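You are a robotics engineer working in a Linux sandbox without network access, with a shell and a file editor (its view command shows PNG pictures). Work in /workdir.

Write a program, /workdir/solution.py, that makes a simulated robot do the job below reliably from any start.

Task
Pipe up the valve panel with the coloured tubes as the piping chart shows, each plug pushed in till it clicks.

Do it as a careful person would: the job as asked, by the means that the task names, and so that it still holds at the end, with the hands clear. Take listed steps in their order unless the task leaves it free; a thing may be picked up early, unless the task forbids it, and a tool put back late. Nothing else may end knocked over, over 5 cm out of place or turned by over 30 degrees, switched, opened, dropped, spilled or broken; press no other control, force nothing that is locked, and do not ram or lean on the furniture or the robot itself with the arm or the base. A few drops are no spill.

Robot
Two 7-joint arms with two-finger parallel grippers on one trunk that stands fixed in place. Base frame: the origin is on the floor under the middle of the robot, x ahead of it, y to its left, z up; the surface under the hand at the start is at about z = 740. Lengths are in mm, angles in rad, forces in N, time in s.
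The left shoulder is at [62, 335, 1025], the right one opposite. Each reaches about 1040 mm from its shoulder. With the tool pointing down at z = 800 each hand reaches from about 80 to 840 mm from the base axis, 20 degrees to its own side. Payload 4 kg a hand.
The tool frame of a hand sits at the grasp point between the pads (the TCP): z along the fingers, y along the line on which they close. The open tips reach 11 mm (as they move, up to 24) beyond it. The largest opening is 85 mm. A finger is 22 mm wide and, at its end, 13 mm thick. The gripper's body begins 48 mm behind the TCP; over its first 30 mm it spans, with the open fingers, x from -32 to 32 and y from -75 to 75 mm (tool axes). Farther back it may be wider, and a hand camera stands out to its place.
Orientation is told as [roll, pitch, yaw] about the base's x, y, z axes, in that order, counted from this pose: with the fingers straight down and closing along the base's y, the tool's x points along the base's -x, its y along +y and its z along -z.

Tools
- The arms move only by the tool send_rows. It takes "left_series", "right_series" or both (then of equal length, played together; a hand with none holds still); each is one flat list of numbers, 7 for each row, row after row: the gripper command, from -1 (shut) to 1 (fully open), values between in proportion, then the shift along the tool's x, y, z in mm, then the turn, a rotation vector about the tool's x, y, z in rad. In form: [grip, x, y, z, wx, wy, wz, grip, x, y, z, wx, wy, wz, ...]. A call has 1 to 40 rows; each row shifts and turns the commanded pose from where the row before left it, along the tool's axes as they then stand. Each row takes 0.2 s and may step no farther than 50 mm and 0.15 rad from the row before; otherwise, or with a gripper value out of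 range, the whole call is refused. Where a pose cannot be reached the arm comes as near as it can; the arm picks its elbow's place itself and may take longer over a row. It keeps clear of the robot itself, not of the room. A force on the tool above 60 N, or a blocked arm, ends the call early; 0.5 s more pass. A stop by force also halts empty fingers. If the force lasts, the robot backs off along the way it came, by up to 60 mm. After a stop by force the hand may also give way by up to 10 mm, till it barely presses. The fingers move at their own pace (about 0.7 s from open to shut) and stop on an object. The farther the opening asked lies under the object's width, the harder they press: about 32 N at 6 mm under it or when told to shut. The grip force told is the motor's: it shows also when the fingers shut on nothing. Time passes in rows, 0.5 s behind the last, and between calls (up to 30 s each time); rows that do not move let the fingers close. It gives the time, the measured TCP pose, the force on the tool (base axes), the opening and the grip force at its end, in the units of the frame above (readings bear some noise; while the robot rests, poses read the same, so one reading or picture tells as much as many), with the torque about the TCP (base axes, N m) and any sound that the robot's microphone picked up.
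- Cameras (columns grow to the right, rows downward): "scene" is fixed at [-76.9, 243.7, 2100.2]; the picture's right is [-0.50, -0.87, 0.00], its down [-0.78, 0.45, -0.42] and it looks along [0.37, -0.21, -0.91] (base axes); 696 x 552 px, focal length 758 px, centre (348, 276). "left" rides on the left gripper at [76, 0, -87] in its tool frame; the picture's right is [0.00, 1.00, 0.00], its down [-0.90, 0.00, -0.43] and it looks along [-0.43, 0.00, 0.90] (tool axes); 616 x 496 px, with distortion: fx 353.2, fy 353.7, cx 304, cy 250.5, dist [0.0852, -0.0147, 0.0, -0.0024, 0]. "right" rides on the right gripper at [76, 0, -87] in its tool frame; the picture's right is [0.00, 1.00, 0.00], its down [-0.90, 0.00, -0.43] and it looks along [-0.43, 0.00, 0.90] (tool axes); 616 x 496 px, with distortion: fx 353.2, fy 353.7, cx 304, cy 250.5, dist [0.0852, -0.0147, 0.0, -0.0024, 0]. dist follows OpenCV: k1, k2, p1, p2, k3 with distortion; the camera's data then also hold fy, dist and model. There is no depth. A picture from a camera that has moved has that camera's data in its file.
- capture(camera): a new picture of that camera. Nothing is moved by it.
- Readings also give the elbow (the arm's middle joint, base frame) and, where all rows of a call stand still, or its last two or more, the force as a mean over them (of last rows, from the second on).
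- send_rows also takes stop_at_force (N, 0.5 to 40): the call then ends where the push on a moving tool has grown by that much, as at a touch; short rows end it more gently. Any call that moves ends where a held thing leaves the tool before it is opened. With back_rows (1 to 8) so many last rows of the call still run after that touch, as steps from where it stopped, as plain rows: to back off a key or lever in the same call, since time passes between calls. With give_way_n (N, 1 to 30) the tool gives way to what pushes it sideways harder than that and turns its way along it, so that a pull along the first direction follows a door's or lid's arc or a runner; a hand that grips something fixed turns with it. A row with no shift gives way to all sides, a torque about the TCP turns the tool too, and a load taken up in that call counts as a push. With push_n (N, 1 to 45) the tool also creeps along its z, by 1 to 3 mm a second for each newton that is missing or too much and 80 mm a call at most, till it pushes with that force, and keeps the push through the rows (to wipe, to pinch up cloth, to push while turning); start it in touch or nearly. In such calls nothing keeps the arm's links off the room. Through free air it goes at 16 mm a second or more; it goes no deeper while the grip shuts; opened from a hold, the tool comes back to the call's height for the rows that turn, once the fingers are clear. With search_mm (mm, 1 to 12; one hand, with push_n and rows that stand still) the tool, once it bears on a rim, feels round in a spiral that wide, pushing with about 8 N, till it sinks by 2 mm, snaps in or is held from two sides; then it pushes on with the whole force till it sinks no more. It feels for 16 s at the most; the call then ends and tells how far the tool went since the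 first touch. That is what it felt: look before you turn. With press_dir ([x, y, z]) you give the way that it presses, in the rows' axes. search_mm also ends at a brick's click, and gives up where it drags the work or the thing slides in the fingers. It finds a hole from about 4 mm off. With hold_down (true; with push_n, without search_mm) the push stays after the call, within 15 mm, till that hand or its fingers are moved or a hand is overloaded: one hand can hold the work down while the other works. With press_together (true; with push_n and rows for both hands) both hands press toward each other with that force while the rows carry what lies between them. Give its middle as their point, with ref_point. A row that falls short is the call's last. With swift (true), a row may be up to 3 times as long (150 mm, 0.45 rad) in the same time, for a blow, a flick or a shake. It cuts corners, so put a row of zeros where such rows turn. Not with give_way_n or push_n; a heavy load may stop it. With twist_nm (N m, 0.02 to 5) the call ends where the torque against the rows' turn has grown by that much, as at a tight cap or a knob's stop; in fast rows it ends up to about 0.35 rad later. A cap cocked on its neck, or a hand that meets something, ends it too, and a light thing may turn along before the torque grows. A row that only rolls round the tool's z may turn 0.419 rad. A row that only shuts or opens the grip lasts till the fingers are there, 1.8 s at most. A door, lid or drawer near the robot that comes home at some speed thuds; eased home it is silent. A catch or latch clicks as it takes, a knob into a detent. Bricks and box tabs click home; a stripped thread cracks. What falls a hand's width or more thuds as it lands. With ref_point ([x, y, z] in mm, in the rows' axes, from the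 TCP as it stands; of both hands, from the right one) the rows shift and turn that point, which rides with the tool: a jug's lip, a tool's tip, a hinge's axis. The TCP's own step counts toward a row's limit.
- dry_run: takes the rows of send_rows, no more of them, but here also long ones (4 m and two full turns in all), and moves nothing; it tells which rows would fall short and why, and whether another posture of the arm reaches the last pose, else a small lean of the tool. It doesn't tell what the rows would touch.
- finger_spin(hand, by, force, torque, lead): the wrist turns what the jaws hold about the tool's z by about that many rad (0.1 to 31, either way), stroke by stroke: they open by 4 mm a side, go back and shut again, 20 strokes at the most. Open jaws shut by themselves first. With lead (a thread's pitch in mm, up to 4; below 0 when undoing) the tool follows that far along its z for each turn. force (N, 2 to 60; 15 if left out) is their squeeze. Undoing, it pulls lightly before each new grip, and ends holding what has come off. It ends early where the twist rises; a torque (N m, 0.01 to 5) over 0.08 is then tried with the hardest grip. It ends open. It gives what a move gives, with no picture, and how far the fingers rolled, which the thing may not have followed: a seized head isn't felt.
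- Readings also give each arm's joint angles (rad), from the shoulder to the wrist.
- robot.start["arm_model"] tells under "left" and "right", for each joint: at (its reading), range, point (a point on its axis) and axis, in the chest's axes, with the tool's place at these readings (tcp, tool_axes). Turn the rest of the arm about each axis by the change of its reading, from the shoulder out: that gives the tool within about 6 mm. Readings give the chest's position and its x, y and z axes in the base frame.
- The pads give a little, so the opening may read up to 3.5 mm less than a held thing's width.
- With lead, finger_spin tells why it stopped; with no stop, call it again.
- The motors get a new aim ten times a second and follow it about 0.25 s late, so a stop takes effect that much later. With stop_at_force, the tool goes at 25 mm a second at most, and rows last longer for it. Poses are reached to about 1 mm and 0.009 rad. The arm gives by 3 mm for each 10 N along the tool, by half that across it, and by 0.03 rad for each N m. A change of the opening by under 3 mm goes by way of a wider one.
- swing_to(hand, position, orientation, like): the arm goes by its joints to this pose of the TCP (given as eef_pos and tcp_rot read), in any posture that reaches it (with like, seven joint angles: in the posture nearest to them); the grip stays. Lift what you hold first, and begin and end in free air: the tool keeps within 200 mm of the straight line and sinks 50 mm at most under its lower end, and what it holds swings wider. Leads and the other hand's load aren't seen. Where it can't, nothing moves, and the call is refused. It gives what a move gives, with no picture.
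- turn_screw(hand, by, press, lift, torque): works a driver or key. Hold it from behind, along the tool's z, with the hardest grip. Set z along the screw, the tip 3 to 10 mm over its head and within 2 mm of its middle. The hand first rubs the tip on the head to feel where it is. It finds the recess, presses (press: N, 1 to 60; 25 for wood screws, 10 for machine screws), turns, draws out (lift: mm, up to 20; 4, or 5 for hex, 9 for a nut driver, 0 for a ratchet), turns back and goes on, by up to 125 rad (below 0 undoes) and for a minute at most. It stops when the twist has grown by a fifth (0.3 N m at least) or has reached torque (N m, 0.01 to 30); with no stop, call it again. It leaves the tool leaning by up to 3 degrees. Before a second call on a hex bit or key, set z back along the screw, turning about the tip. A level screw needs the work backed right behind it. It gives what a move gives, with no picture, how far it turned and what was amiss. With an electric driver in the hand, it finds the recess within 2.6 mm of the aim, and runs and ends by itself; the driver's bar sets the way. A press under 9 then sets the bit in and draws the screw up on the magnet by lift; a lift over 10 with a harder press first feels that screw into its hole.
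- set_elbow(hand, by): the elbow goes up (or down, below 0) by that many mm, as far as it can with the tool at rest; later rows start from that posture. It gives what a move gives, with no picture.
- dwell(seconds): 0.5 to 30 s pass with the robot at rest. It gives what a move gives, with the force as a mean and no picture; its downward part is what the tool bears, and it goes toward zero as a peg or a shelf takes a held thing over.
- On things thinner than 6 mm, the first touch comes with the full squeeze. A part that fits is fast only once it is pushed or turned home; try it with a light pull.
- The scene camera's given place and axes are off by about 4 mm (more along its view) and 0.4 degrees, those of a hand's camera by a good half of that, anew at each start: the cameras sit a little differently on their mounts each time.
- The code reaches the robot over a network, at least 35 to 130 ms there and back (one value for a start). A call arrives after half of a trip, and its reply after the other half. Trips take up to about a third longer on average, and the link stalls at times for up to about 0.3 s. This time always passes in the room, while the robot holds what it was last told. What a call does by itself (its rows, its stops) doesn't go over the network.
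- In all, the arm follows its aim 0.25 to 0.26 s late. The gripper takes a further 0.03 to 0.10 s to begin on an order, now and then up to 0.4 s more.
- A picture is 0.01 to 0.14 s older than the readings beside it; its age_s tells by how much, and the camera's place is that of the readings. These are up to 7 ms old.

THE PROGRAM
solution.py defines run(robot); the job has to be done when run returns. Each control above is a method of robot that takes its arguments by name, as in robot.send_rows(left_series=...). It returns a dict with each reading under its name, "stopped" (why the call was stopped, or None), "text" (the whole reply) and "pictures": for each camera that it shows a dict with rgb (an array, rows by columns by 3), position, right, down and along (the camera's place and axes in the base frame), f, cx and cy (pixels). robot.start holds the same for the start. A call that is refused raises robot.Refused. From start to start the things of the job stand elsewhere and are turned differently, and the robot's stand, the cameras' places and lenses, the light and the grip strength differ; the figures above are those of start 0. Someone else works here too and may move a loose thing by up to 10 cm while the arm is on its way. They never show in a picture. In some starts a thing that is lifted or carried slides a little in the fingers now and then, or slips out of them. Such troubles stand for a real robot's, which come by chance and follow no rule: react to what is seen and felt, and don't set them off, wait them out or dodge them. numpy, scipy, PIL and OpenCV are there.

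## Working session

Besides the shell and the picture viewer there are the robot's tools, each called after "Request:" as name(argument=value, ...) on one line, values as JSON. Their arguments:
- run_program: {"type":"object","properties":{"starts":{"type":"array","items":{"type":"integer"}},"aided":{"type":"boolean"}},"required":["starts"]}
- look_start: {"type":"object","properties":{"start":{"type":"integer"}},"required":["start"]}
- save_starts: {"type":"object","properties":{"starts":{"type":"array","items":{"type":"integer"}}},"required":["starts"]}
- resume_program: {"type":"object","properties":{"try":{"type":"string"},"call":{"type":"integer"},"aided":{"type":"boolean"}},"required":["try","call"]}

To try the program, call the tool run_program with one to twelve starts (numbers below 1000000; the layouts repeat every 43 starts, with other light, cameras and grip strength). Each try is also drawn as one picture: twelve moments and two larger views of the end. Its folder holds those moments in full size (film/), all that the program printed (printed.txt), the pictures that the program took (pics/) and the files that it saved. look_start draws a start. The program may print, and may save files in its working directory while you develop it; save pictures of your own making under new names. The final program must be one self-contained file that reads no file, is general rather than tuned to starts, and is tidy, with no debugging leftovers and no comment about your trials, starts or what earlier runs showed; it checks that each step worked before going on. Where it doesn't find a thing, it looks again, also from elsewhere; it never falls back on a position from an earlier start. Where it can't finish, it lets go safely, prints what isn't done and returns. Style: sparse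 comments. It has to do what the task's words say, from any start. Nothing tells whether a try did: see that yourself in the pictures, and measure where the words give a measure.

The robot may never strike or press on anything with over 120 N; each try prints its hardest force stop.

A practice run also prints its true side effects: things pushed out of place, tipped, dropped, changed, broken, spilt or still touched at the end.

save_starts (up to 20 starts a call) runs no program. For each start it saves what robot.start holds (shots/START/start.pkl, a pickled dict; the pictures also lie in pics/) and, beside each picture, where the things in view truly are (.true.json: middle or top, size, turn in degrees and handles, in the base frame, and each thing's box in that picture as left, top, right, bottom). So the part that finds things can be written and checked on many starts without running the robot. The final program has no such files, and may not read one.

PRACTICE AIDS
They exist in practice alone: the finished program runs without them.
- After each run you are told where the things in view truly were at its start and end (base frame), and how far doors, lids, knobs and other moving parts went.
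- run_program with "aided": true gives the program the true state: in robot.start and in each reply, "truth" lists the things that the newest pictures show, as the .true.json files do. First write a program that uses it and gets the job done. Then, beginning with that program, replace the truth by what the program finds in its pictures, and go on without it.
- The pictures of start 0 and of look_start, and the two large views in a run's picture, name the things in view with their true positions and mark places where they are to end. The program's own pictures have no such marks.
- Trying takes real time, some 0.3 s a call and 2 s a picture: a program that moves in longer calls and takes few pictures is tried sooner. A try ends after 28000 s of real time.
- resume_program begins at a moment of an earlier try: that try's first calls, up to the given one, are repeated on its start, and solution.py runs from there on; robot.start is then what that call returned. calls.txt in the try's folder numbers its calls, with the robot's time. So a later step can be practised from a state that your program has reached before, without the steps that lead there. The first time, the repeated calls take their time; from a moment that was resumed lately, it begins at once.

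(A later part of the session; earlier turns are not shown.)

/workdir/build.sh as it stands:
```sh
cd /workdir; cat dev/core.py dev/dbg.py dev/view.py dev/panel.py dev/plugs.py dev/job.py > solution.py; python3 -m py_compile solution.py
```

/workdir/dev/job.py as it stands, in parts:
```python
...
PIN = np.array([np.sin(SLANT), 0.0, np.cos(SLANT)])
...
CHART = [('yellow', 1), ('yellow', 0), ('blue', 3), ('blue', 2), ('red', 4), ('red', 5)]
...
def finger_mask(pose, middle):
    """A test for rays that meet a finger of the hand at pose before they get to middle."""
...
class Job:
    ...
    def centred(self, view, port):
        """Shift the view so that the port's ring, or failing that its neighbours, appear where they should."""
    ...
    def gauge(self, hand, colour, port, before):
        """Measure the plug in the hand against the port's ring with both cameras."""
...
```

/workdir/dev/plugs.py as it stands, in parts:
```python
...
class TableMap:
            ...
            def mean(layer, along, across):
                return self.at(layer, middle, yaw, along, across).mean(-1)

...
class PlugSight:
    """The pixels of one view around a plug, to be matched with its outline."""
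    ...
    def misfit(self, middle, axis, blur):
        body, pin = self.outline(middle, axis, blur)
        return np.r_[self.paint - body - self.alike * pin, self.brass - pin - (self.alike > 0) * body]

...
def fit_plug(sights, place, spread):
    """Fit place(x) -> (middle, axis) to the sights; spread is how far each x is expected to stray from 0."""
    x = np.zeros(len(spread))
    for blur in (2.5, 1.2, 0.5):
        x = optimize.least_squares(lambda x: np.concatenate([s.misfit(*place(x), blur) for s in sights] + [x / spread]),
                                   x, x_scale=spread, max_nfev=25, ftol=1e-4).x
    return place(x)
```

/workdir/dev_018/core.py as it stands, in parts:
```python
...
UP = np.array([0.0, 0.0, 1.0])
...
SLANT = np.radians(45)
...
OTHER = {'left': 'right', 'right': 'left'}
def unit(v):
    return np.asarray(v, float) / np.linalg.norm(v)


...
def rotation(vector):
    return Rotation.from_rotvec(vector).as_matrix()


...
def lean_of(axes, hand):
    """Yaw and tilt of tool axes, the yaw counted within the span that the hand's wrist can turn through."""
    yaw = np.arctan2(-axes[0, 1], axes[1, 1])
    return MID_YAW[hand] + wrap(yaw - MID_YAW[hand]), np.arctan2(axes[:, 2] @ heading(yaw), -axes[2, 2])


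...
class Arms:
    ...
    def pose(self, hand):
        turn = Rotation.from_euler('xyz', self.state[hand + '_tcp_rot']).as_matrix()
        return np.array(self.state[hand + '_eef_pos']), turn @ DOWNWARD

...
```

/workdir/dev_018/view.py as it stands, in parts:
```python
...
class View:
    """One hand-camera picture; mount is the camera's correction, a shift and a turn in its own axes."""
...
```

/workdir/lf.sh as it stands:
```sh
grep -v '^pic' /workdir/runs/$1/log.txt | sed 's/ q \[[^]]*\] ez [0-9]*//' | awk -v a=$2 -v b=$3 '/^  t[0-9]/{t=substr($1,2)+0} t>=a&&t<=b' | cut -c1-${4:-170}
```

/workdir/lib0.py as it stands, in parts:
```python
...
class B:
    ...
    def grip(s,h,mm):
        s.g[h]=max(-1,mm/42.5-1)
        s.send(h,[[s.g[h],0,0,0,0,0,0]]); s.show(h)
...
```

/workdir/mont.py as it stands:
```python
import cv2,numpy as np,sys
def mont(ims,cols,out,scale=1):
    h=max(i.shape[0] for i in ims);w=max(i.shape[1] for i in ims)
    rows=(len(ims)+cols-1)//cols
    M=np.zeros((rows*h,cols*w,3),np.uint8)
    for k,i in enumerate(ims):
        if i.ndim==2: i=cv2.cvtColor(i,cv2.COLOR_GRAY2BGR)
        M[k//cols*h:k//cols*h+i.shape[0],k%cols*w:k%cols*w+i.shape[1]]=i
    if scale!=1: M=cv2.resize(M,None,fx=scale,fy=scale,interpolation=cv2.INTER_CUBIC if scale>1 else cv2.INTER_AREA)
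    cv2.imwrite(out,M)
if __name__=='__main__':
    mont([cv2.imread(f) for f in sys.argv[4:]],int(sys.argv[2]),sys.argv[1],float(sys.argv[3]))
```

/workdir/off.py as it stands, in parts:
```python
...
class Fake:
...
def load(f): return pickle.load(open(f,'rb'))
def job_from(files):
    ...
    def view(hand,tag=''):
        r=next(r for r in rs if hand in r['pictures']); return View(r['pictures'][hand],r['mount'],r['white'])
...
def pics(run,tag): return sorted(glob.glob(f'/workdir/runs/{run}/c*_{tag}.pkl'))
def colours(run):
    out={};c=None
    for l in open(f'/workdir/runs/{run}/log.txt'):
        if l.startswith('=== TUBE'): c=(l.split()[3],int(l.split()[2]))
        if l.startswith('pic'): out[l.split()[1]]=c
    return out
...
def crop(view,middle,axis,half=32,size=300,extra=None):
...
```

View /workdir/v/a.png

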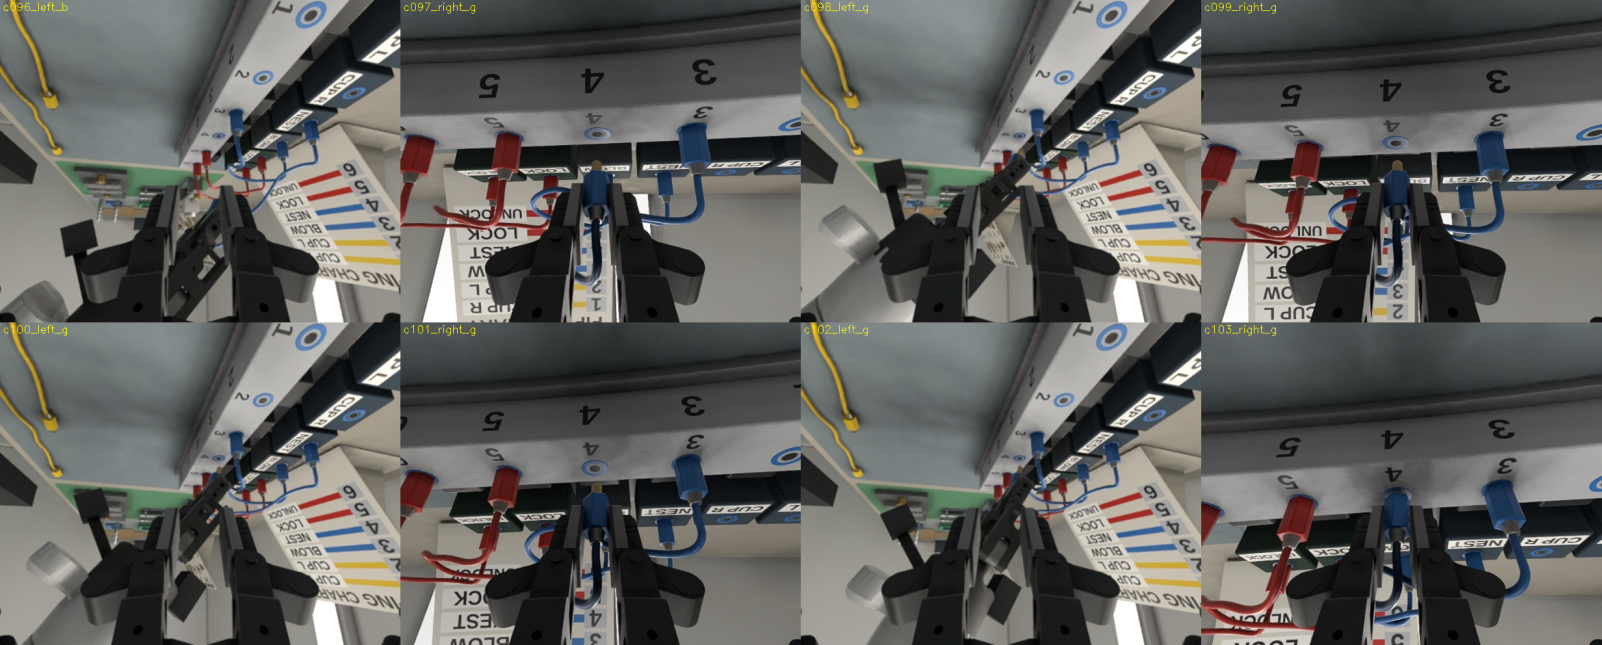

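```bash
cd /workdir && sh build.sh && cat > gb.py <<'EOF'
from off import *
import re
def cases(runs):
    out=[]
    for run in runs:
        fs=sorted(glob.glob(f'/workdir/runs/{run}/c*.pkl')); C=colours(run); i=0; b=None
        while i<len(fs):
            n=os.path.basename(fs[i])[:-4]
            if n.endswith('_b'): b=fs[i]; k=0
            if n.endswith('_g'):
                hand=n.split('_')[1]; col,tube=C[n]
                out.append(dict(run=run,n=n,hand=hand,colour=col,tube=tube,files=fs[i:i+2],b=b,k=k)); i+=1; k+=1
            i+=1
    return out
def setup(c):
    J,rs=job_from(c['files']); hand=c['hand']; rb=load(c['b'])
    before=View(rb['pictures'][OTHER[hand]],rb['mount'],rb['white'])
    port=J.ports[0,c['tube']-1] if hand=='right' else J.ports[1,CHART[c['tube']-1][1]]
    p,axes=J.arms.pose(hand); m=p+axes@J.grip[hand]
    T=[t for t in J.arms.truth if 'plug' in t['name'] and np.linalg.norm(t['centre']-m)<15]
    return J,before,port,(T[0] if T else None)
def trueports(run):
    """true port xy from seated plugs"""
    seen={}
    for f in pics(run,'d')+pics(run,'e')+pics(run,'b'):
        r=load(f)
        for t in r.get('truth',[]):
            if 'plug' in t['name'] and t['tilt']<3 and abs(t['centre'][2]-793)<1.5:
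                d=np.linalg.norm(r['ports'][...,:2]-t['centre'][:2],axis=2)
                if d.min()<5: seen[np.unravel_index(d.argmin(),d.shape)]=np.array(t['centre'][:2])-r['ports'][np.unravel_index(d.argmin(),d.shape)][:2]
    return np.r_[np.mean(list(seen.values()),0),0] if seen else np.zeros(3)
EOF
cat > t9.py <<'EOF'
from gb import *
ims=[]
cs=[c for c in cases(['019_start2']) if c['n'][:4] in('c030','c032','c036','c040')]+[c for c in cases(['019_start3']) if c['n'][:4] in('c097','c101')]+[c for c in cases(['019_start4']) if c['n'][:4] in('c077','c079')]
for c in cs:
    J,before,port,T=setup(c); hand=c['hand']
    J.gauge(hand,c['colour'],port,before)
    p,axes=J.arms.pose(hand)
    for h in (hand,OTHER[hand]):
        v=J.centred(J.view(h),port); ims.append(crop(v,p+axes@J.grip[hand],axes@J.pin[hand],36,260,[port]))
mont(ims,6,'/workdir/v/a.png',1)
EOF
python3 t9.py | cut -c1-200; sh lf.sh 019_start3 535 560 200 | grep hanging
```

```text
gauge tip [-8.34, 2.58, 17.07] grip [5.99, -1.25, 19.9] turn 11 [[-2.3, 1.2, 1], [1.9, 0.4, 1]] [0.89, 0.78, 0.47, 0.66] TRUE [2.6, -0.3, -3.2] tilt 33
gauge tip [-1.18, 1.35, 8.26] grip [5.27, -0.51, 19.5] turn 10 [[-2.6, 0.8, 5], [1.9, 0.4, 1]] [0.87, 0.85, 0.21, 0.56] TRUE [3.3, -1.6, -2.8] tilt 23
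gauge tip [1.19, 0.34, 13.11] grip [6.24, 0.92, 19.33] turn 10 [[-3.3, 0.3, 5], [1.9, 0.4, 1]] [0.87, 0.89, 0.38, 0.52] TRUE [3.8, -2.5, -1.6] tilt 20
gauge tip [-0.41, 2.2, 11.15] grip [2.96, -2.36, 20.75] turn 6 [[2.6, 0.8, 5], [1.9, 0.3, 1]] [0.92, 0.81, 0.07, 0.65] TRUE [3.6, 0.2, -2.6] tilt 18
gauge tip [2.21, -1.45, 13.84] grip [4.37, -0.49, 26.46] turn -5 [[1.7, -0.2, 1], [1.0, 0.6, 1]] [0.76, 0.33, 0.35, 0.45] TRUE [-5.7, 1.9, 0.7] tilt 27
gauge tip [-1.65, 0.39, 8.81] grip [5.02, -1.41, 25.14] turn -7 [[1.1, -0.4, 1], [1.0, 0.7, 1]] [0.74, 0.29, 0.55, 0.43] TRUE [-4.5, 2.3, 1.8] tilt 15
gauge tip [-0.53, 2.85, 13.47] grip [5.48, 1.79, 25.32] turn 2 [[-0.4, -1.0, 1], [-2.2, -0.3, 1]] [0.92, 0.76, 0.53, 0.51] TRUE [-0.7, -1.2, -1.0] tilt 1
gauge tip [0.03, -1.32, 8.48] grip [4.9, 1.37, 26.08] turn 2 [[-2.1, 0.3, 1], [-2.2, -0.4, 1]] [0.89, 0.78, 0.47, 0.43] TRUE [-1.0, -1.1, -1.0] tilt 1
hanging [452.41, 172.98, 837.98] tilt 20 [0.61, 0.77] [0.0, 0.47] TRUE [-15.4, 7.0, -1.0] tilt 18
hanging [411.96, 182.93, 833.52] tilt 2 [0.01, 0.95] [0.0, 0.75] TRUE [-15.0, 5.1, 5.5] tilt 8
hanging [417.83, 181.12, 834.64] tilt 5 [0.26, 0.88] [0.0, 0.74] TRUE [-12.8, 4.9, 3.4] tilt 10
hanging [424.72, 178.19, 836.48] tilt 15 [0.69, 0.8] [0.0, 0.73] TRUE [-9.7, 3.8, 0.5] tilt 13
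hanging [425.77, 176.65, 835.3] tilt 13 [0.57, 0.78] [0.0, 0.4] TRUE [-3.8, 2.3, 1.7] tilt 15
hanging [425.86, 176.65, 835.26] tilt 13 [0.58, 0.79] [0.0, 0.4] TRUE [-3.9, 2.3, 1.7] tilt 15
```

View /workdir/v/a.png

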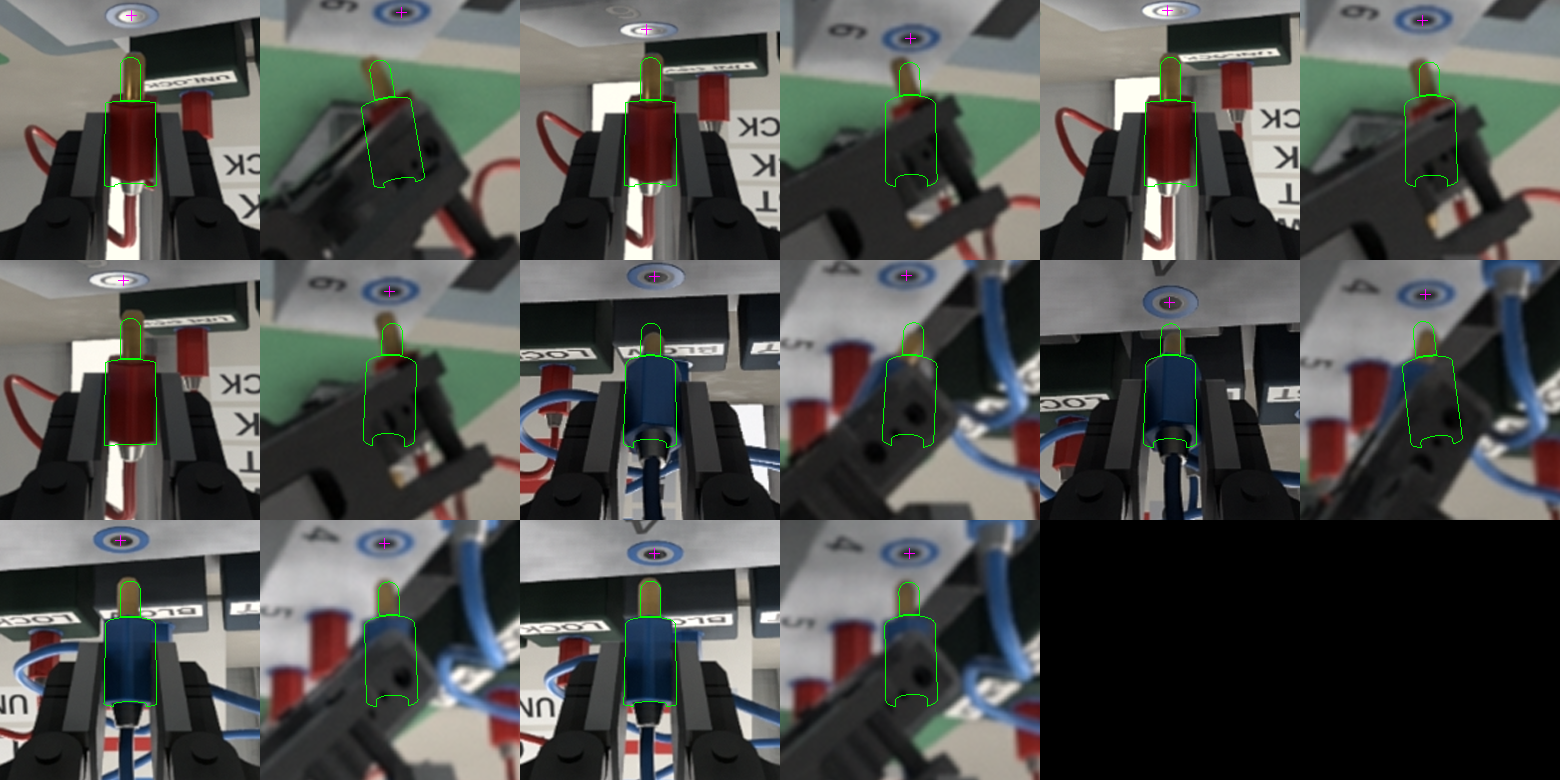

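```bash
cd /workdir && cat > t10.py <<'EOF'
from gb import *
runs=[os.path.basename(d) for d in sorted(glob.glob('/workdir/runs/019_*')+glob.glob('/workdir/runs/018_*'))]
data=[]
for run in runs:
    off=trueports(run)
    for c in cases([run]):
        try: J,before,port,T=setup(c)
        except Exception as e: print(run,c['n'],e); continue
        hand=c['hand']
        if T is None or hand not in J.grip: continue
        p,axes=J.arms.pose(hand)
        if (p+axes@J.grip[hand])[2]-port[2]<24: continue
        pack=[]
        for f in c['files']+[c['b']]:
            r=load(f); pack.append((list(r['pictures'].values())[0],r['mount'],r['white']))
        data.append(dict(c,off=off,T=T,port=port,ports=J.ports,pose=(p,axes),grip=J.grip[hand],pack=pack))
    print(run,off.round(1),len(data))
pickle.dump(data,open('/tmp/gauge.pkl','wb'))
EOF
python3 t10.py; ls -la /tmp/gauge.pkl
```

```text
018_start1 [ 0.6 -0.1  0. ] 16
018_start11 [0. 0. 0.] 16
018_start13 [ 0.1 -0.7  0. ] 23
018_start2 [0.1 0.3 0. ] 28
018_start8 [0.1 0.4 0. ] 43
019_start11 [ 0.7 -0.4  0. ] 57
019_start13 [ 0.2 -0.4  0. ] 72
019_start2 [0.1 0.1 0. ] 102
019_start3 [0.8 0.5 0. ] 115
019_start4 [ 0.  -0.7  0. ] 135
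-rw-r--r-- 1 agent agent 371648850 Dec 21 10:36 /tmp/gauge.pkl
```

```bash
cd /workdir && cat > gb2.py <<'EOF'
from gb import *
import time
data=pickle.load(open('/tmp/gauge.pkl','rb'))
nom={}
for d in data:
    key=(d['run'],d['b']); nom.setdefault(key,d['grip']); d['nom']=nom[key]
    p,axes=d['pose']; t=np.radians(d['T']['tilt'])
    th=np.radians(np.arange(-50,50,.25)); ax=np.array([axes@rotation([0,a,0])@PIN for a in th])
    err=abs(np.arccos(-ax[:,2])-t); z=np.arccos(-ax[:,2]).argmin()
    cands=[th[:z+1][err[:z+1].argmin()],th[z:][err[z:].argmin()]]
    known=np.radians(33 if (d['run'],d['tube'],d['hand'])==('019_start2',6,'right') and d['n']<'c052' else -28 if (d['run'],d['tube'],d['hand'])==('019_start3',4,'right') else 0)
    d['theta']=min(cands,key=lambda a:abs(a-known)) if d['T']['tilt']>2 else th[z]
    d['axis']=axes@rotation([0,d['theta'],0])@PIN
    d['mid']=np.array(d['T']['centre'])-d['off']
def job(d):
    J=Job.__new__(Job); J.ports=d['ports']; J.shifts=[]; return J
def bench(est,show=0,sel=None):
    E=[];t0=time.time()
    for d in data if sel is None else sel:
        views=[View(*x) for x in d['pack']]
        m,a=est(job(d),d,views); p,axes=d['pose']; yaw=lean_of(axes,d['hand'])[0]; R=rotation(UP*yaw)
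        e=(m+20.5*a-d['mid']-20.5*d['axis'])@R; th=np.degrees(np.arctan2(*(a@axes)[::2])-SLANT-d['theta'])
        E.append([*e,th,d['hand']=='right',abs(d['theta'])>0.25]); d['est']=m,a; d['e']=E[-1]
        if show and (np.hypot(*e[:2])>show or abs(th)>8): print(d['run'],d['n'],d['colour'],e.round(1),round(th),round(np.degrees(d['theta'])))
    E=np.array(E)
    for name,k in (('left',(E[:,4]==0)&(E[:,5]==0)),('right',(E[:,4]==1)&(E[:,5]==0)),('tilted',E[:,5]==1)):
        if k.any(): print(f'{name:6s} n={k.sum()} mean',E[k,:4].mean(0).round(1),'sd',E[k,:4].std(0).round(1),'max',abs(E[k,:4]).max(0).round(1),'>2mm',(np.hypot(*E[k,:2].T)>2).sum(),end=' | ' if 0 else '\n')
    print('s/case %.2f'%((time.time()-t0)/len(E)))
def base(J,d,views):
    p,axes=d['pose']; grip,pin=d['nom'],PIN
    vs=[J.centred(v,d['port']) for v in views[:2]]
    middle,axis=p+axes@grip,axes@pin
    sights=[PlugSight(v,d['colour'],middle,axis,10,finger_mask((p,axes),middle),b) for v,b in zip(vs,(None,views[2]))]
    place=lambda x:(middle+x[:3],axes@rotation([0,x[3],0])@pin)
    found,lean=fit_plug(sights,place,np.array([1.5,1.5,1.5,0.03]))
    if lean@axis>np.cos(0.07): found,lean=fit_plug(sights,lambda x:place(np.r_[x,0]),np.full(3,1.5))
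    return found,lean
if __name__=='__main__':
    print([(d['run'][4:],d['n'][:4],round(np.degrees(d['theta']))) for d in data if abs(d['theta'])>0.07])
    bench(base,2.3)
EOF
python3 gb2.py
```

```text
[('start1', 'c087', -6), ('start1', 'c110', -5), ('start8', 'c127', -10), ('start2', 'c030', 33), ('start2', 'c032', 34), ('start2', 'c034', 32), ('start2', 'c036', 30), ('start2', 'c040', 29), ('start2', 'c042', 28), ('start2', 'c044', 28), ('start2', 'c046', 28), ('start2', 'c048', 28), ('start2', 'c050', 28), ('start3', 'c097', -27), ('start3', 'c099', -27), ('start3', 'c101', -27), ('start3', 'c105', -27)]
018_start1 c087_left_g yellow [-4.3  0.4  0.5] 10 -6
018_start1 c110_left_g yellow [-3.6 -0.7  0.9] 5 -5
018_start8 c127_right_g yellow [-5.5 -0.6  0.3] 16 -10
018_start8 c131_right_g yellow [-2.5  2.6  1.4] 3 2
019_start11 c073_right_g blue [ 0.1  3.  -0.6] 0 0
019_start13 c108_left_g yellow [-2.6 -1.1  2.4] 0 0
019_start2 c030_right_g red [ 5.  -0.5  0.2] -23 33
019_start2 c032_right_g red [5.2 0.7 1.1] -24 34
019_start2 c034_right_g red [4.7 0.4 0.6] -23 32
019_start2 c036_right_g red [3.8 1.2 0.2] -20 30
019_start2 c040_right_g red [ 4.7 -1.3  1.5] -22 29
019_start2 c042_right_g red [ 4.7 -1.1  2. ] -21 28
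019_start2 c044_right_g red [ 3.5 -0.3  1.1] -19 28
019_start2 c046_right_g red [14.9  2.1  1.3] -28 28
019_start2 c048_right_g red [ 5.  -1.2  1.7] -21 28
019_start2 c050_right_g red [4.2 0.3 0.8] -20 28
019_start2 c173_left_g yellow [-2.3 -0.7  1.8] 0 0
019_start3 c059_right_g blue [ 2.2 -1.   0.3] 0 0
019_start3 c097_right_g blue [-0.8 -0.8 -2.9] 22 -27
019_start3 c099_right_g blue [-0.4 -1.2 -2.9] 21 -27
019_start3 c101_right_g blue [-1.7 -1.3 -2.2] 20 -27
019_start3 c105_right_g blue [-2.1 -0.5 -1.8] 19 -27
019_start4 c106_right_g yellow [0.  2.4 0.8] 0 0
left   n=61 mean [-0.4 -0.3  1.3  0.3] sd [1.  0.7 0.5 1.6] max [ 4.3  2.   2.5 10.1] >2mm 5
right  n=60 mean [0.5 0.3 0.8 0.4] sd [1.1 0.8 0.5 2.2] max [ 5.5  3.   2.  16.3] >2mm 6
tilted n=14 mean [ 3.6 -0.3  0.1 -9.8] sd [ 4.1  1.   1.7 19.3] max [14.9  2.1  2.9 28. ] >2mm 12
s/case 0.23
```

```bash
cd /workdir && cat > t11.py <<'EOF'
from gb2 import *
def variant(w_own=1.0,w_obs=1.0,w_pin=1.0,dspread=5,pos=1.5,tilt=0.03,starts=(0,),thr=0.07,margin=10,pivot=0.):
    def est(J,d,views):
        p,axes=d['pose']; grip,pin=d['nom'],PIN
        vs=[J.centred(v,d['port']) for v in views[:2]]
        middle,axis=p+axes@grip,axes@pin
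        own,obs=[PlugSight(v,d['colour'],middle,axis,margin,finger_mask((p,axes),middle),b) for v,b in zip(vs,(None,views[2]))]
        ray=unit(middle-own.eye)
        def place(x):
            a=axes@rotation([0,x[4],0])@pin
            return middle+x[:3]+pivot*(a-axis),a
        def res(x,blur,spread):
            m,a=place(x); r1=own.misfit(m+x[3]*ray,a,blur); r2=obs.misfit(m,a,blur)
            r2[len(r2)//2:]*=w_pin
            return np.r_[w_own*r1,w_obs*r2,x/spread]
        def fit(x,spread):
            for blur in (2.5,1.2,0.5):
                o=optimize.least_squares(res,x,args=(blur,spread),x_scale=[1,1,1,1,.05],max_nfev=25,ftol=1e-4); x=o.x
            return o.cost,x
        spread=np.array([pos,pos,pos,dspread,tilt])
        c,x=min((fit(np.array([0,0,0,0,s],float),spread) for s in starts),key=lambda t:t[0])
        if abs(x[4])<thr: spread[4]=1e-4; c,x=fit(np.r_[x[:4],0],spread)
        return place(x)
    return est
if __name__=='__main__':
    for k in (dict(),dict(w_own=0.5),dict(w_own=0.3,tilt=0.06),dict(w_own=0.3,tilt=0.1,w_pin=2),dict(w_own=0.3,tilt=0.1,starts=(-.4,0,.4))):
        print(k); bench(variant(**k))
EOF
python3 t11.py
```

```text
{}
left   n=61 mean [-0.4 -0.4  1.3  0.2] sd [0.9 0.8 0.4 1.3] max [4.  2.8 2.3 6. ] >2mm 7
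right  n=60 mean [0.4 0.3 0.8 0.4] sd [1.  0.8 0.5 2.1] max [ 5.5  2.9  2.1 15.9] >2mm 7
tilted n=14 mean [  2.6  -0.1   0.1 -10.7] sd [ 2.9  0.9  2.  19.5] max [ 5.4  2.1  3.7 26.3] >2mm 12
s/case 0.28
{'w_own': 0.5}
left   n=61 mean [-0.4 -0.3  1.3  0.2] sd [0.8 0.7 0.5 1.3] max [3.9 2.4 2.4 6. ] >2mm 4
right  n=60 mean [0.4 0.2 1.  0.4] sd [1.  0.8 0.4 2.1] max [ 5.4  2.5  2.2 15.9] >2mm 5
tilted n=14 mean [  2.9  -0.6   0.8 -10.3] sd [ 3.3  0.7  1.6 22.3] max [ 6.1  1.4  2.9 27.9] >2mm 14
s/case 0.27
{'w_own': 0.3, 'tilt': 0.06}
left   n=61 mean [-0.2 -0.1  1.3 -0.1] sd [0.8 0.6 0.5 1.8] max [3.8 1.6 2.7 6.5] >2mm 2
right  n=60 mean [0.4 0.1 1.2 0.7] sd [1.2 0.7 0.4 2.8] max [ 6.1  2.3  2.4 19.1] >2mm 4
tilted n=14 mean [ 2.8 -1.2  0.8 -8.2] sd [ 2.3  0.2  0.9 15.2] max [ 5.6  1.5  2.2 21.6] >2mm 10
s/case 0.26
{'w_own': 0.3, 'tilt': 0.1, 'w_pin': 2}
left   n=61 mean [-0.2 -0.   1.4  0.2] sd [0.9 0.6 1.1 2.7] max [ 4.7  1.5  8.6 11.7] >2mm 2
right  n=60 mean [ 0.2 -0.   1.1  0.8] sd [1.2 0.8 0.5 3.1] max [ 6.6  2.3  2.8 20.6] >2mm 5
tilted n=14 mean [ 1.1 -0.8  0.7 -1.5] sd [0.6 0.5 0.5 4.7] max [1.9 1.7 2.  7.4] >2mm 2
s/case 0.26
{'w_own': 0.3, 'tilt': 0.1, 'starts': (-0.4, 0, 0.4)}
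left   n=61 mean [-0.3 -0.1  1.3  0. ] sd [0.9 0.6 0.5 2.4] max [ 4.5  1.6  2.7 10.7] >2mm 2
right  n=60 mean [0.3 0.1 1.1 0.9] sd [1.2 0.7 0.4 3.3] max [ 6.4  2.3  2.4 20.4] >2mm 4
tilted n=14 mean [ 1.2 -0.7  0.7 -1.4] sd [0.9 0.6 0.5 6.4] max [ 2.4  1.5  2.2 10.5] >2mm 5
s/case 0.47
```

```bash
cd /workdir && sed -i "s/else -28 if (d\['run'\],d\['tube'\],d\['hand'\])==('019_start3',4,'right') else 0)/else -28 if (d['run'],d['tube'],d['hand'])==('019_start3',4,'right') else 5 if (d['run'],d['n'][:4]) in (('018_start1','c087'),('018_start1','c110'),('018_start8','c127')) else 0)/" gb2.py && cat > t12.py <<'EOF'
from t11 import *
for k in (dict(w_own=0.3,tilt=0.1,w_pin=2,starts=(-.4,0,.4)),dict(w_own=0.3,tilt=0.1,w_pin=2,pos=2.5,thr=0.1),dict(w_own=0.3,tilt=0.15,w_pin=1.5,pos=2.5,starts=(-.35,.35),thr=0.1),dict(w_own=0.2,tilt=0.15,w_pin=1.5,pos=2,starts=(-.35,.35),thr=0.1,pivot=8)):
    print(k); bench(variant(**k),2.3)
EOF
python3 t12.py
```

```text
{'w_own': 0.3, 'tilt': 0.1, 'w_pin': 2, 'starts': (-0.4, 0, 0.4)}
018_start8 c129_right_g yellow [-2.2  1.1  1.5] 7 4
018_start8 c131_right_g yellow [-3.7  2.3  1.4] 9 2
019_start4 c134_left_g yellow [0.8 0.7 3.1] -11 0
left   n=61 mean [-0.1 -0.   1.3 -0.2] sd [0.6 0.6 0.6 2.3] max [ 1.5  1.5  3.1 11.1] >2mm 0
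right  n=60 mean [ 0.4 -0.   1.1  0.4] sd [0.9 0.8 0.5 1.7] max [3.7 2.3 2.8 8.6] >2mm 4
tilted n=14 mean [ 1.1 -0.8  0.7 -1.5] sd [0.6 0.5 0.5 4.7] max [1.9 1.7 2.  7.4] >2mm 2
s/case 0.48
{'w_own': 0.3, 'tilt': 0.1, 'w_pin': 2, 'pos': 2.5, 'thr': 0.1}
018_start8 c129_right_g yellow [-2.3  1.4  1.7] 7 4
018_start8 c131_right_g yellow [-3.7  2.4  1.5] 8 2
019_start11 c075_right_g blue [ 2.  -1.3  1.4] 0 0
019_start2 c040_right_g red [ 2.  -1.2  0.4] -6 29
019_start4 c134_left_g yellow [-5.4  1.6 10.4] 0 0
left   n=61 mean [-0.2 -0.1  1.4 -0.3] sd [0.9 0.7 1.3 1.7] max [ 5.4  1.8 10.4  7.5] >2mm 2
right  n=60 mean [ 0.4 -0.   1.1  0.3] sd [0.9 0.8 0.6 1.4] max [3.7 2.4 3.  8.3] >2mm 6
tilted n=14 mean [ 1.1 -0.6  0.9 -2.1] sd [0.8 0.7 0.6 4.6] max [2.  1.5 2.7 6.8] >2mm 3
s/case 0.26
{'w_own': 0.3, 'tilt': 0.15, 'w_pin': 1.5, 'pos': 2.5, 'starts': (-0.35, 0.35), 'thr': 0.1}
018_start8 c129_right_g yellow [-2.4  1.5  1.7] 7 4
018_start8 c131_right_g yellow [-3.7  2.4  1.5] 8 2
019_start11 c073_right_g blue [-0.7  2.3  2.3] 0 0
019_start11 c075_right_g blue [ 2.  -1.3  1.2] 0 0
019_start13 c110_left_g yellow [0.2 0.4 2.5] -8 0
019_start4 c130_left_g yellow [-1.3 -2.3  1.2] 0 0
019_start4 c134_left_g yellow [0.7 0.5 3.1] -11 0
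left   n=61 mean [-0.1 -0.1  1.3 -0.5] sd [0.6 0.7 0.6 2.5] max [ 1.6  2.3  3.1 11.1] >2mm 2
right  n=60 mean [0.4 0.  1.2 0.3] sd [0.9 0.8 0.5 1.5] max [3.7 2.4 2.8 8.5] >2mm 6
tilted n=14 mean [ 0.8 -0.5  0.9 -0.7] sd [0.9 0.8 0.6 3.4] max [1.8 1.5 2.6 5.9] >2mm 2
s/case 0.38
{'w_own': 0.2, 'tilt': 0.15, 'w_pin': 1.5, 'pos': 2, 'starts': (-0.35, 0.35), 'thr': 0.1, 'pivot': 8}
018_start8 c129_right_g yellow [-2.3  1.2  1.6] 8 4
018_start8 c131_right_g yellow [-3.7  2.2  1.4] 9 2
019_start3 c097_right_g blue [ 0.5 -1.6  0.4] 8 -27
019_start3 c099_right_g blue [ 1.2 -1.8  0.6] 9 -27
left   n=61 mean [-0.   0.1  1.4 -0.4] sd [0.6 0.6 1.2 2.1] max [1.5 1.9 9.  7.4] >2mm 1
right  n=60 mean [ 0.5 -0.1  1.2  0.4] sd [0.8 0.7 0.5 1.5] max [3.7 2.2 2.7 8.9] >2mm 4
tilted n=14 mean [ 1.  -0.7  0.9 -1.3] sd [0.7 0.8 0.6 5.2] max [1.8 2.1 2.5 8.7] >2mm 3
s/case 0.40
```

```bash
cd /workdir && cat > t13.py <<'EOF'
from t11 import *
sel=[d for d in data if (d['run'],d['n'][:4]) in (('018_start8','c127'),('018_start8','c129'),('018_start8','c131'),('019_start4','c134'),('019_start13','c110'),('019_start11','c075'))]
bench(variant(w_own=0.3,tilt=0.1,w_pin=2,starts=(-.4,0,.4)),0.01,sel)
ims=[]
for d in sel:
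    for x in d['pack'][:2]:
        v=job(d).centred(View(*x),d['port']); ims.append(crop(v,*d['est'],36,260,[d['port'],d['mid']]))
mont(ims,6,'/workdir/v/a.png',1)
EOF
python3 t13.py
```

```text
018_start8 c127_right_g yellow [ 0.6 -0.6  0.5] 1 10
018_start8 c129_right_g yellow [-2.2  1.1  1.5] 7 4
018_start8 c131_right_g yellow [-3.7  2.3  1.4] 9 2
019_start11 c075_right_g blue [ 1.8 -1.1  1.5] 0 0
019_start13 c110_left_g yellow [0.1 0.5 2.4] -7 0
019_start4 c134_left_g yellow [0.8 0.7 3.1] -11 0
left   n=2 mean [ 0.5  0.6  2.8 -8.9] sd [0.3 0.1 0.3 2.2] max [ 0.8  0.7  3.1 11.1] >2mm 0
right  n=4 mean [-0.9  0.4  1.2  4.1] sd [2.2 1.4 0.4 3.9] max [3.7 2.3 1.5 8.6] >2mm 3
s/case 0.62
```

View /workdir/v/a.png

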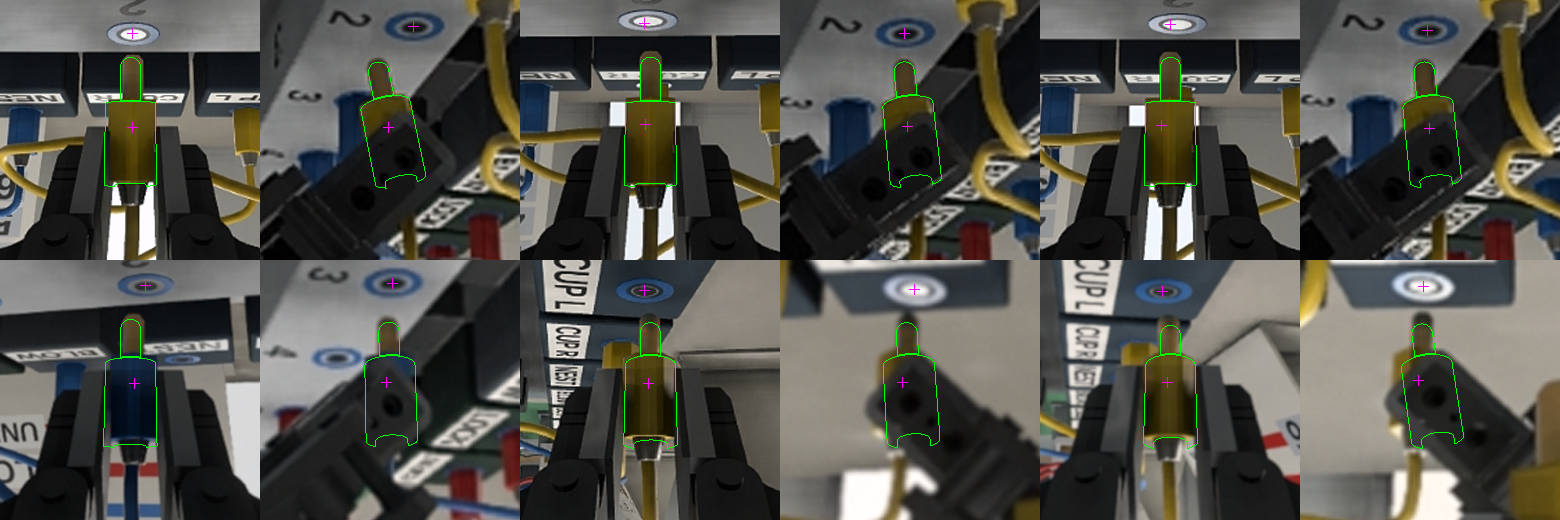

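```bash
cd /workdir && cat > t14.py <<'EOF'
from gb2 import *
def est(J,d,views):
    p,axes=d['pose']; grip,pin=d['nom'],PIN
    vs=[J.centred(v,d['port']) for v in views[:2]]
    middle,axis=p+axes@grip,axes@pin
    own,obs=[PlugSight(v,d['colour'],middle,axis,10,finger_mask((p,axes),middle),b) for v,b in zip(vs,(None,views[2]))]
    ray=unit(middle-own.eye)
    place=lambda x:(middle+x[:3],axes@rotation([0,x[4],0])@pin)
    def res(x,blur,spread):
        m,a=place(x); r1=own.misfit(m+x[3]*ray,a,blur); r2=obs.misfit(m,a,blur)
        r2[len(r2)//2:]*=2
        return np.r_[0.3*r1,r2,x/spread]
    def fit(s,t):
        x=np.array([0,0,0,0,s],float); spread=np.array([1.5,1.5,1.5,5,t])
        for blur in (2.5,1.2,0.5):
            o=optimize.least_squares(res,x,args=(blur,spread),x_scale=spread,max_nfev=25,ftol=1e-4); x=o.x
        return o.cost,x
    c0,x0=fit(0,1e-3); c,x=min((fit(s,.1) for s in (-.4,0,.4)),key=lambda t:t[0])
    if abs(x[4])>0.07 or abs(d['theta'])>0.07: print(d['run'][4:],d['n'][:9],d['colour'],'true',round(np.degrees(d['theta'])),'est',round(np.degrees(x[4])),'cost',round(c0),round(c),round(c0-c,1))
    return place(x if c0-c>8 and abs(x[4])>.07 else x0)
bench(est,2.3)
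EOF
python3 t14.py
```

```text
start1 c019_left red true 0 est 4 cost 25 22 2.7
start1 c021_left red true 0 est 4 cost 19 18 1.6
start1 c070_left blue true 0 est 5 cost 36 33 2.4
start1 c087_left yellow true 6 est 6 cost 119 111 8.3
start1 c089_left yellow true 4 est 5 cost 147 126 20.2
start1 c110_left yellow true 5 est 3 cost 120 118 1.8
start8 c127_righ yellow true 10 est 11 cost 174 120 54.1
start8 c129_righ yellow true 4 est 11 cost 168 126 42.6
018_start8 c129_right_g yellow [-2.2  1.1  1.5] 7 4
start8 c131_righ yellow true 2 est 11 cost 179 135 43.7
018_start8 c131_right_g yellow [-3.7  2.3  1.4] 9 2
start13 c110_left yellow true 0 est -7 cost 114 102 12.1
start13 c112_left yellow true 0 est -8 cost 120 107 12.4
start2 c030_righ red true 33 est 29 cost 123 56 67.9
start2 c032_righ red true 34 est 28 cost 102 50 52.3
start2 c034_righ red true 32 est 28 cost 107 51 55.7
start2 c036_righ red true 30 est 26 cost 105 53 51.8
start2 c040_righ red true 29 est 22 cost 84 48 35.6
start2 c042_righ red true 28 est 23 cost 86 45 41.2
start2 c044_righ red true 28 est 25 cost 96 46 50.2
start2 c046_righ red true 28 est 26 cost 102 54 48.0
start2 c048_righ red true 28 est 24 cost 83 42 40.7
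start2 c050_righ red true 28 est 25 cost 99 51 48.2
start3 c097_righ blue true -27 est -19 cost 39 27 12.9
start3 c099_righ blue true -27 est -20 cost 50 36 13.9
start3 c101_righ blue true -27 est -22 cost 69 41 27.4
start3 c105_righ blue true -27 est -25 cost 99 58 40.3
start3 c120_righ yellow true -3 est 5 cost 337 330 7.0
start4 c134_left yellow true 0 est -11 cost 127 109 18.6
019_start4 c134_left_g yellow [0.8 0.7 3.1] -11 0
left   n=61 mean [-0.1 -0.   1.3 -0.4] sd [0.5 0.6 0.6 2.1] max [ 1.5  1.5  3.1 11.1] >2mm 0
right  n=60 mean [ 0.4 -0.   1.1  0.3] sd [0.8 0.8 0.5 1.5] max [3.7 2.3 2.8 8.6] >2mm 4
tilted n=14 mean [ 1.1 -0.8  0.7 -1.5] sd [0.6 0.5 0.5 4.7] max [1.9 1.7 2.  7.4] >2mm 2
s/case 0.49
```

```bash
cd /workdir && sed -i 's/c0-c>8 and abs(x\[4\])>.07/c<0.8*c0/; s/^    if abs(x\[4\])>0.07.*//' t14.py && python3 t14.py && sed 's/1.5,1.5,1.5,5,t/1.5,1.5,1.5,1e-3,t/' t14.py > t15.py && python3 t15.py;  sed 's/1.5,1.5,1.5,5,t/2,2,2,1e-3,t/; s/fit(s,.1) for s in (-.4,0,.4)/fit(s,.15) for s in (-.3,.3)/' t14.py > t15.py && python3 t15.py
```

```text
018_start8 c129_right_g yellow [-2.2  1.1  1.5] 7 4
018_start8 c131_right_g yellow [-3.7  2.3  1.4] 9 2
left   n=61 mean [-0.1 -0.   1.2 -0.2] sd [0.5 0.6 0.5 1.3] max [1.5 1.5 2.8 6. ] >2mm 0
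right  n=60 mean [ 0.4 -0.   1.1  0.3] sd [0.8 0.8 0.5 1.5] max [3.7 2.3 2.8 8.6] >2mm 4
tilted n=14 mean [ 1.1 -0.8  0.7 -1.5] sd [0.6 0.5 0.5 4.7] max [1.9 1.7 2.  7.4] >2mm 2
s/case 0.49
018_start8 c129_right_g yellow [-2.3  1.2  1.6] 7 4
018_start8 c131_right_g yellow [-3.6  2.3  1.4] 9 2
left   n=61 mean [-0.1  0.   1.2 -0.2] sd [0.5 0.6 0.5 1.3] max [1.5 1.5 2.8 6. ] >2mm 0
right  n=60 mean [ 0.4 -0.   1.1  0.3] sd [0.8 0.8 0.5 1.5] max [3.6 2.3 2.8 8.6] >2mm 4
tilted n=14 mean [ 1.2 -0.8  0.7 -1.4] sd [0.6 0.5 0.5 4.7] max [2.  1.7 2.1 7.4] >2mm 2
s/case 0.48
018_start8 c129_right_g yellow [-2.3  1.4  1.7] 7 4
018_start8 c131_right_g yellow [-3.7  2.4  1.4] 9 2
019_start11 c075_right_g blue [ 2.  -1.3  1.4] 0 0
left   n=61 mean [-0.1 -0.   1.2 -0.2] sd [0.5 0.6 0.5 1.3] max [1.5 1.5 2.8 6. ] >2mm 0
right  n=60 mean [ 0.4 -0.   1.1  0.3] sd [0.9 0.8 0.6 1.5] max [3.7 2.4 2.9 8.5] >2mm 6
tilted n=14 mean [ 0.9 -0.7  0.8 -0.8] sd [0.7 0.7 0.6 3.3] max [1.7 1.7 2.5 5.8] >2mm 2
s/case 0.39
```

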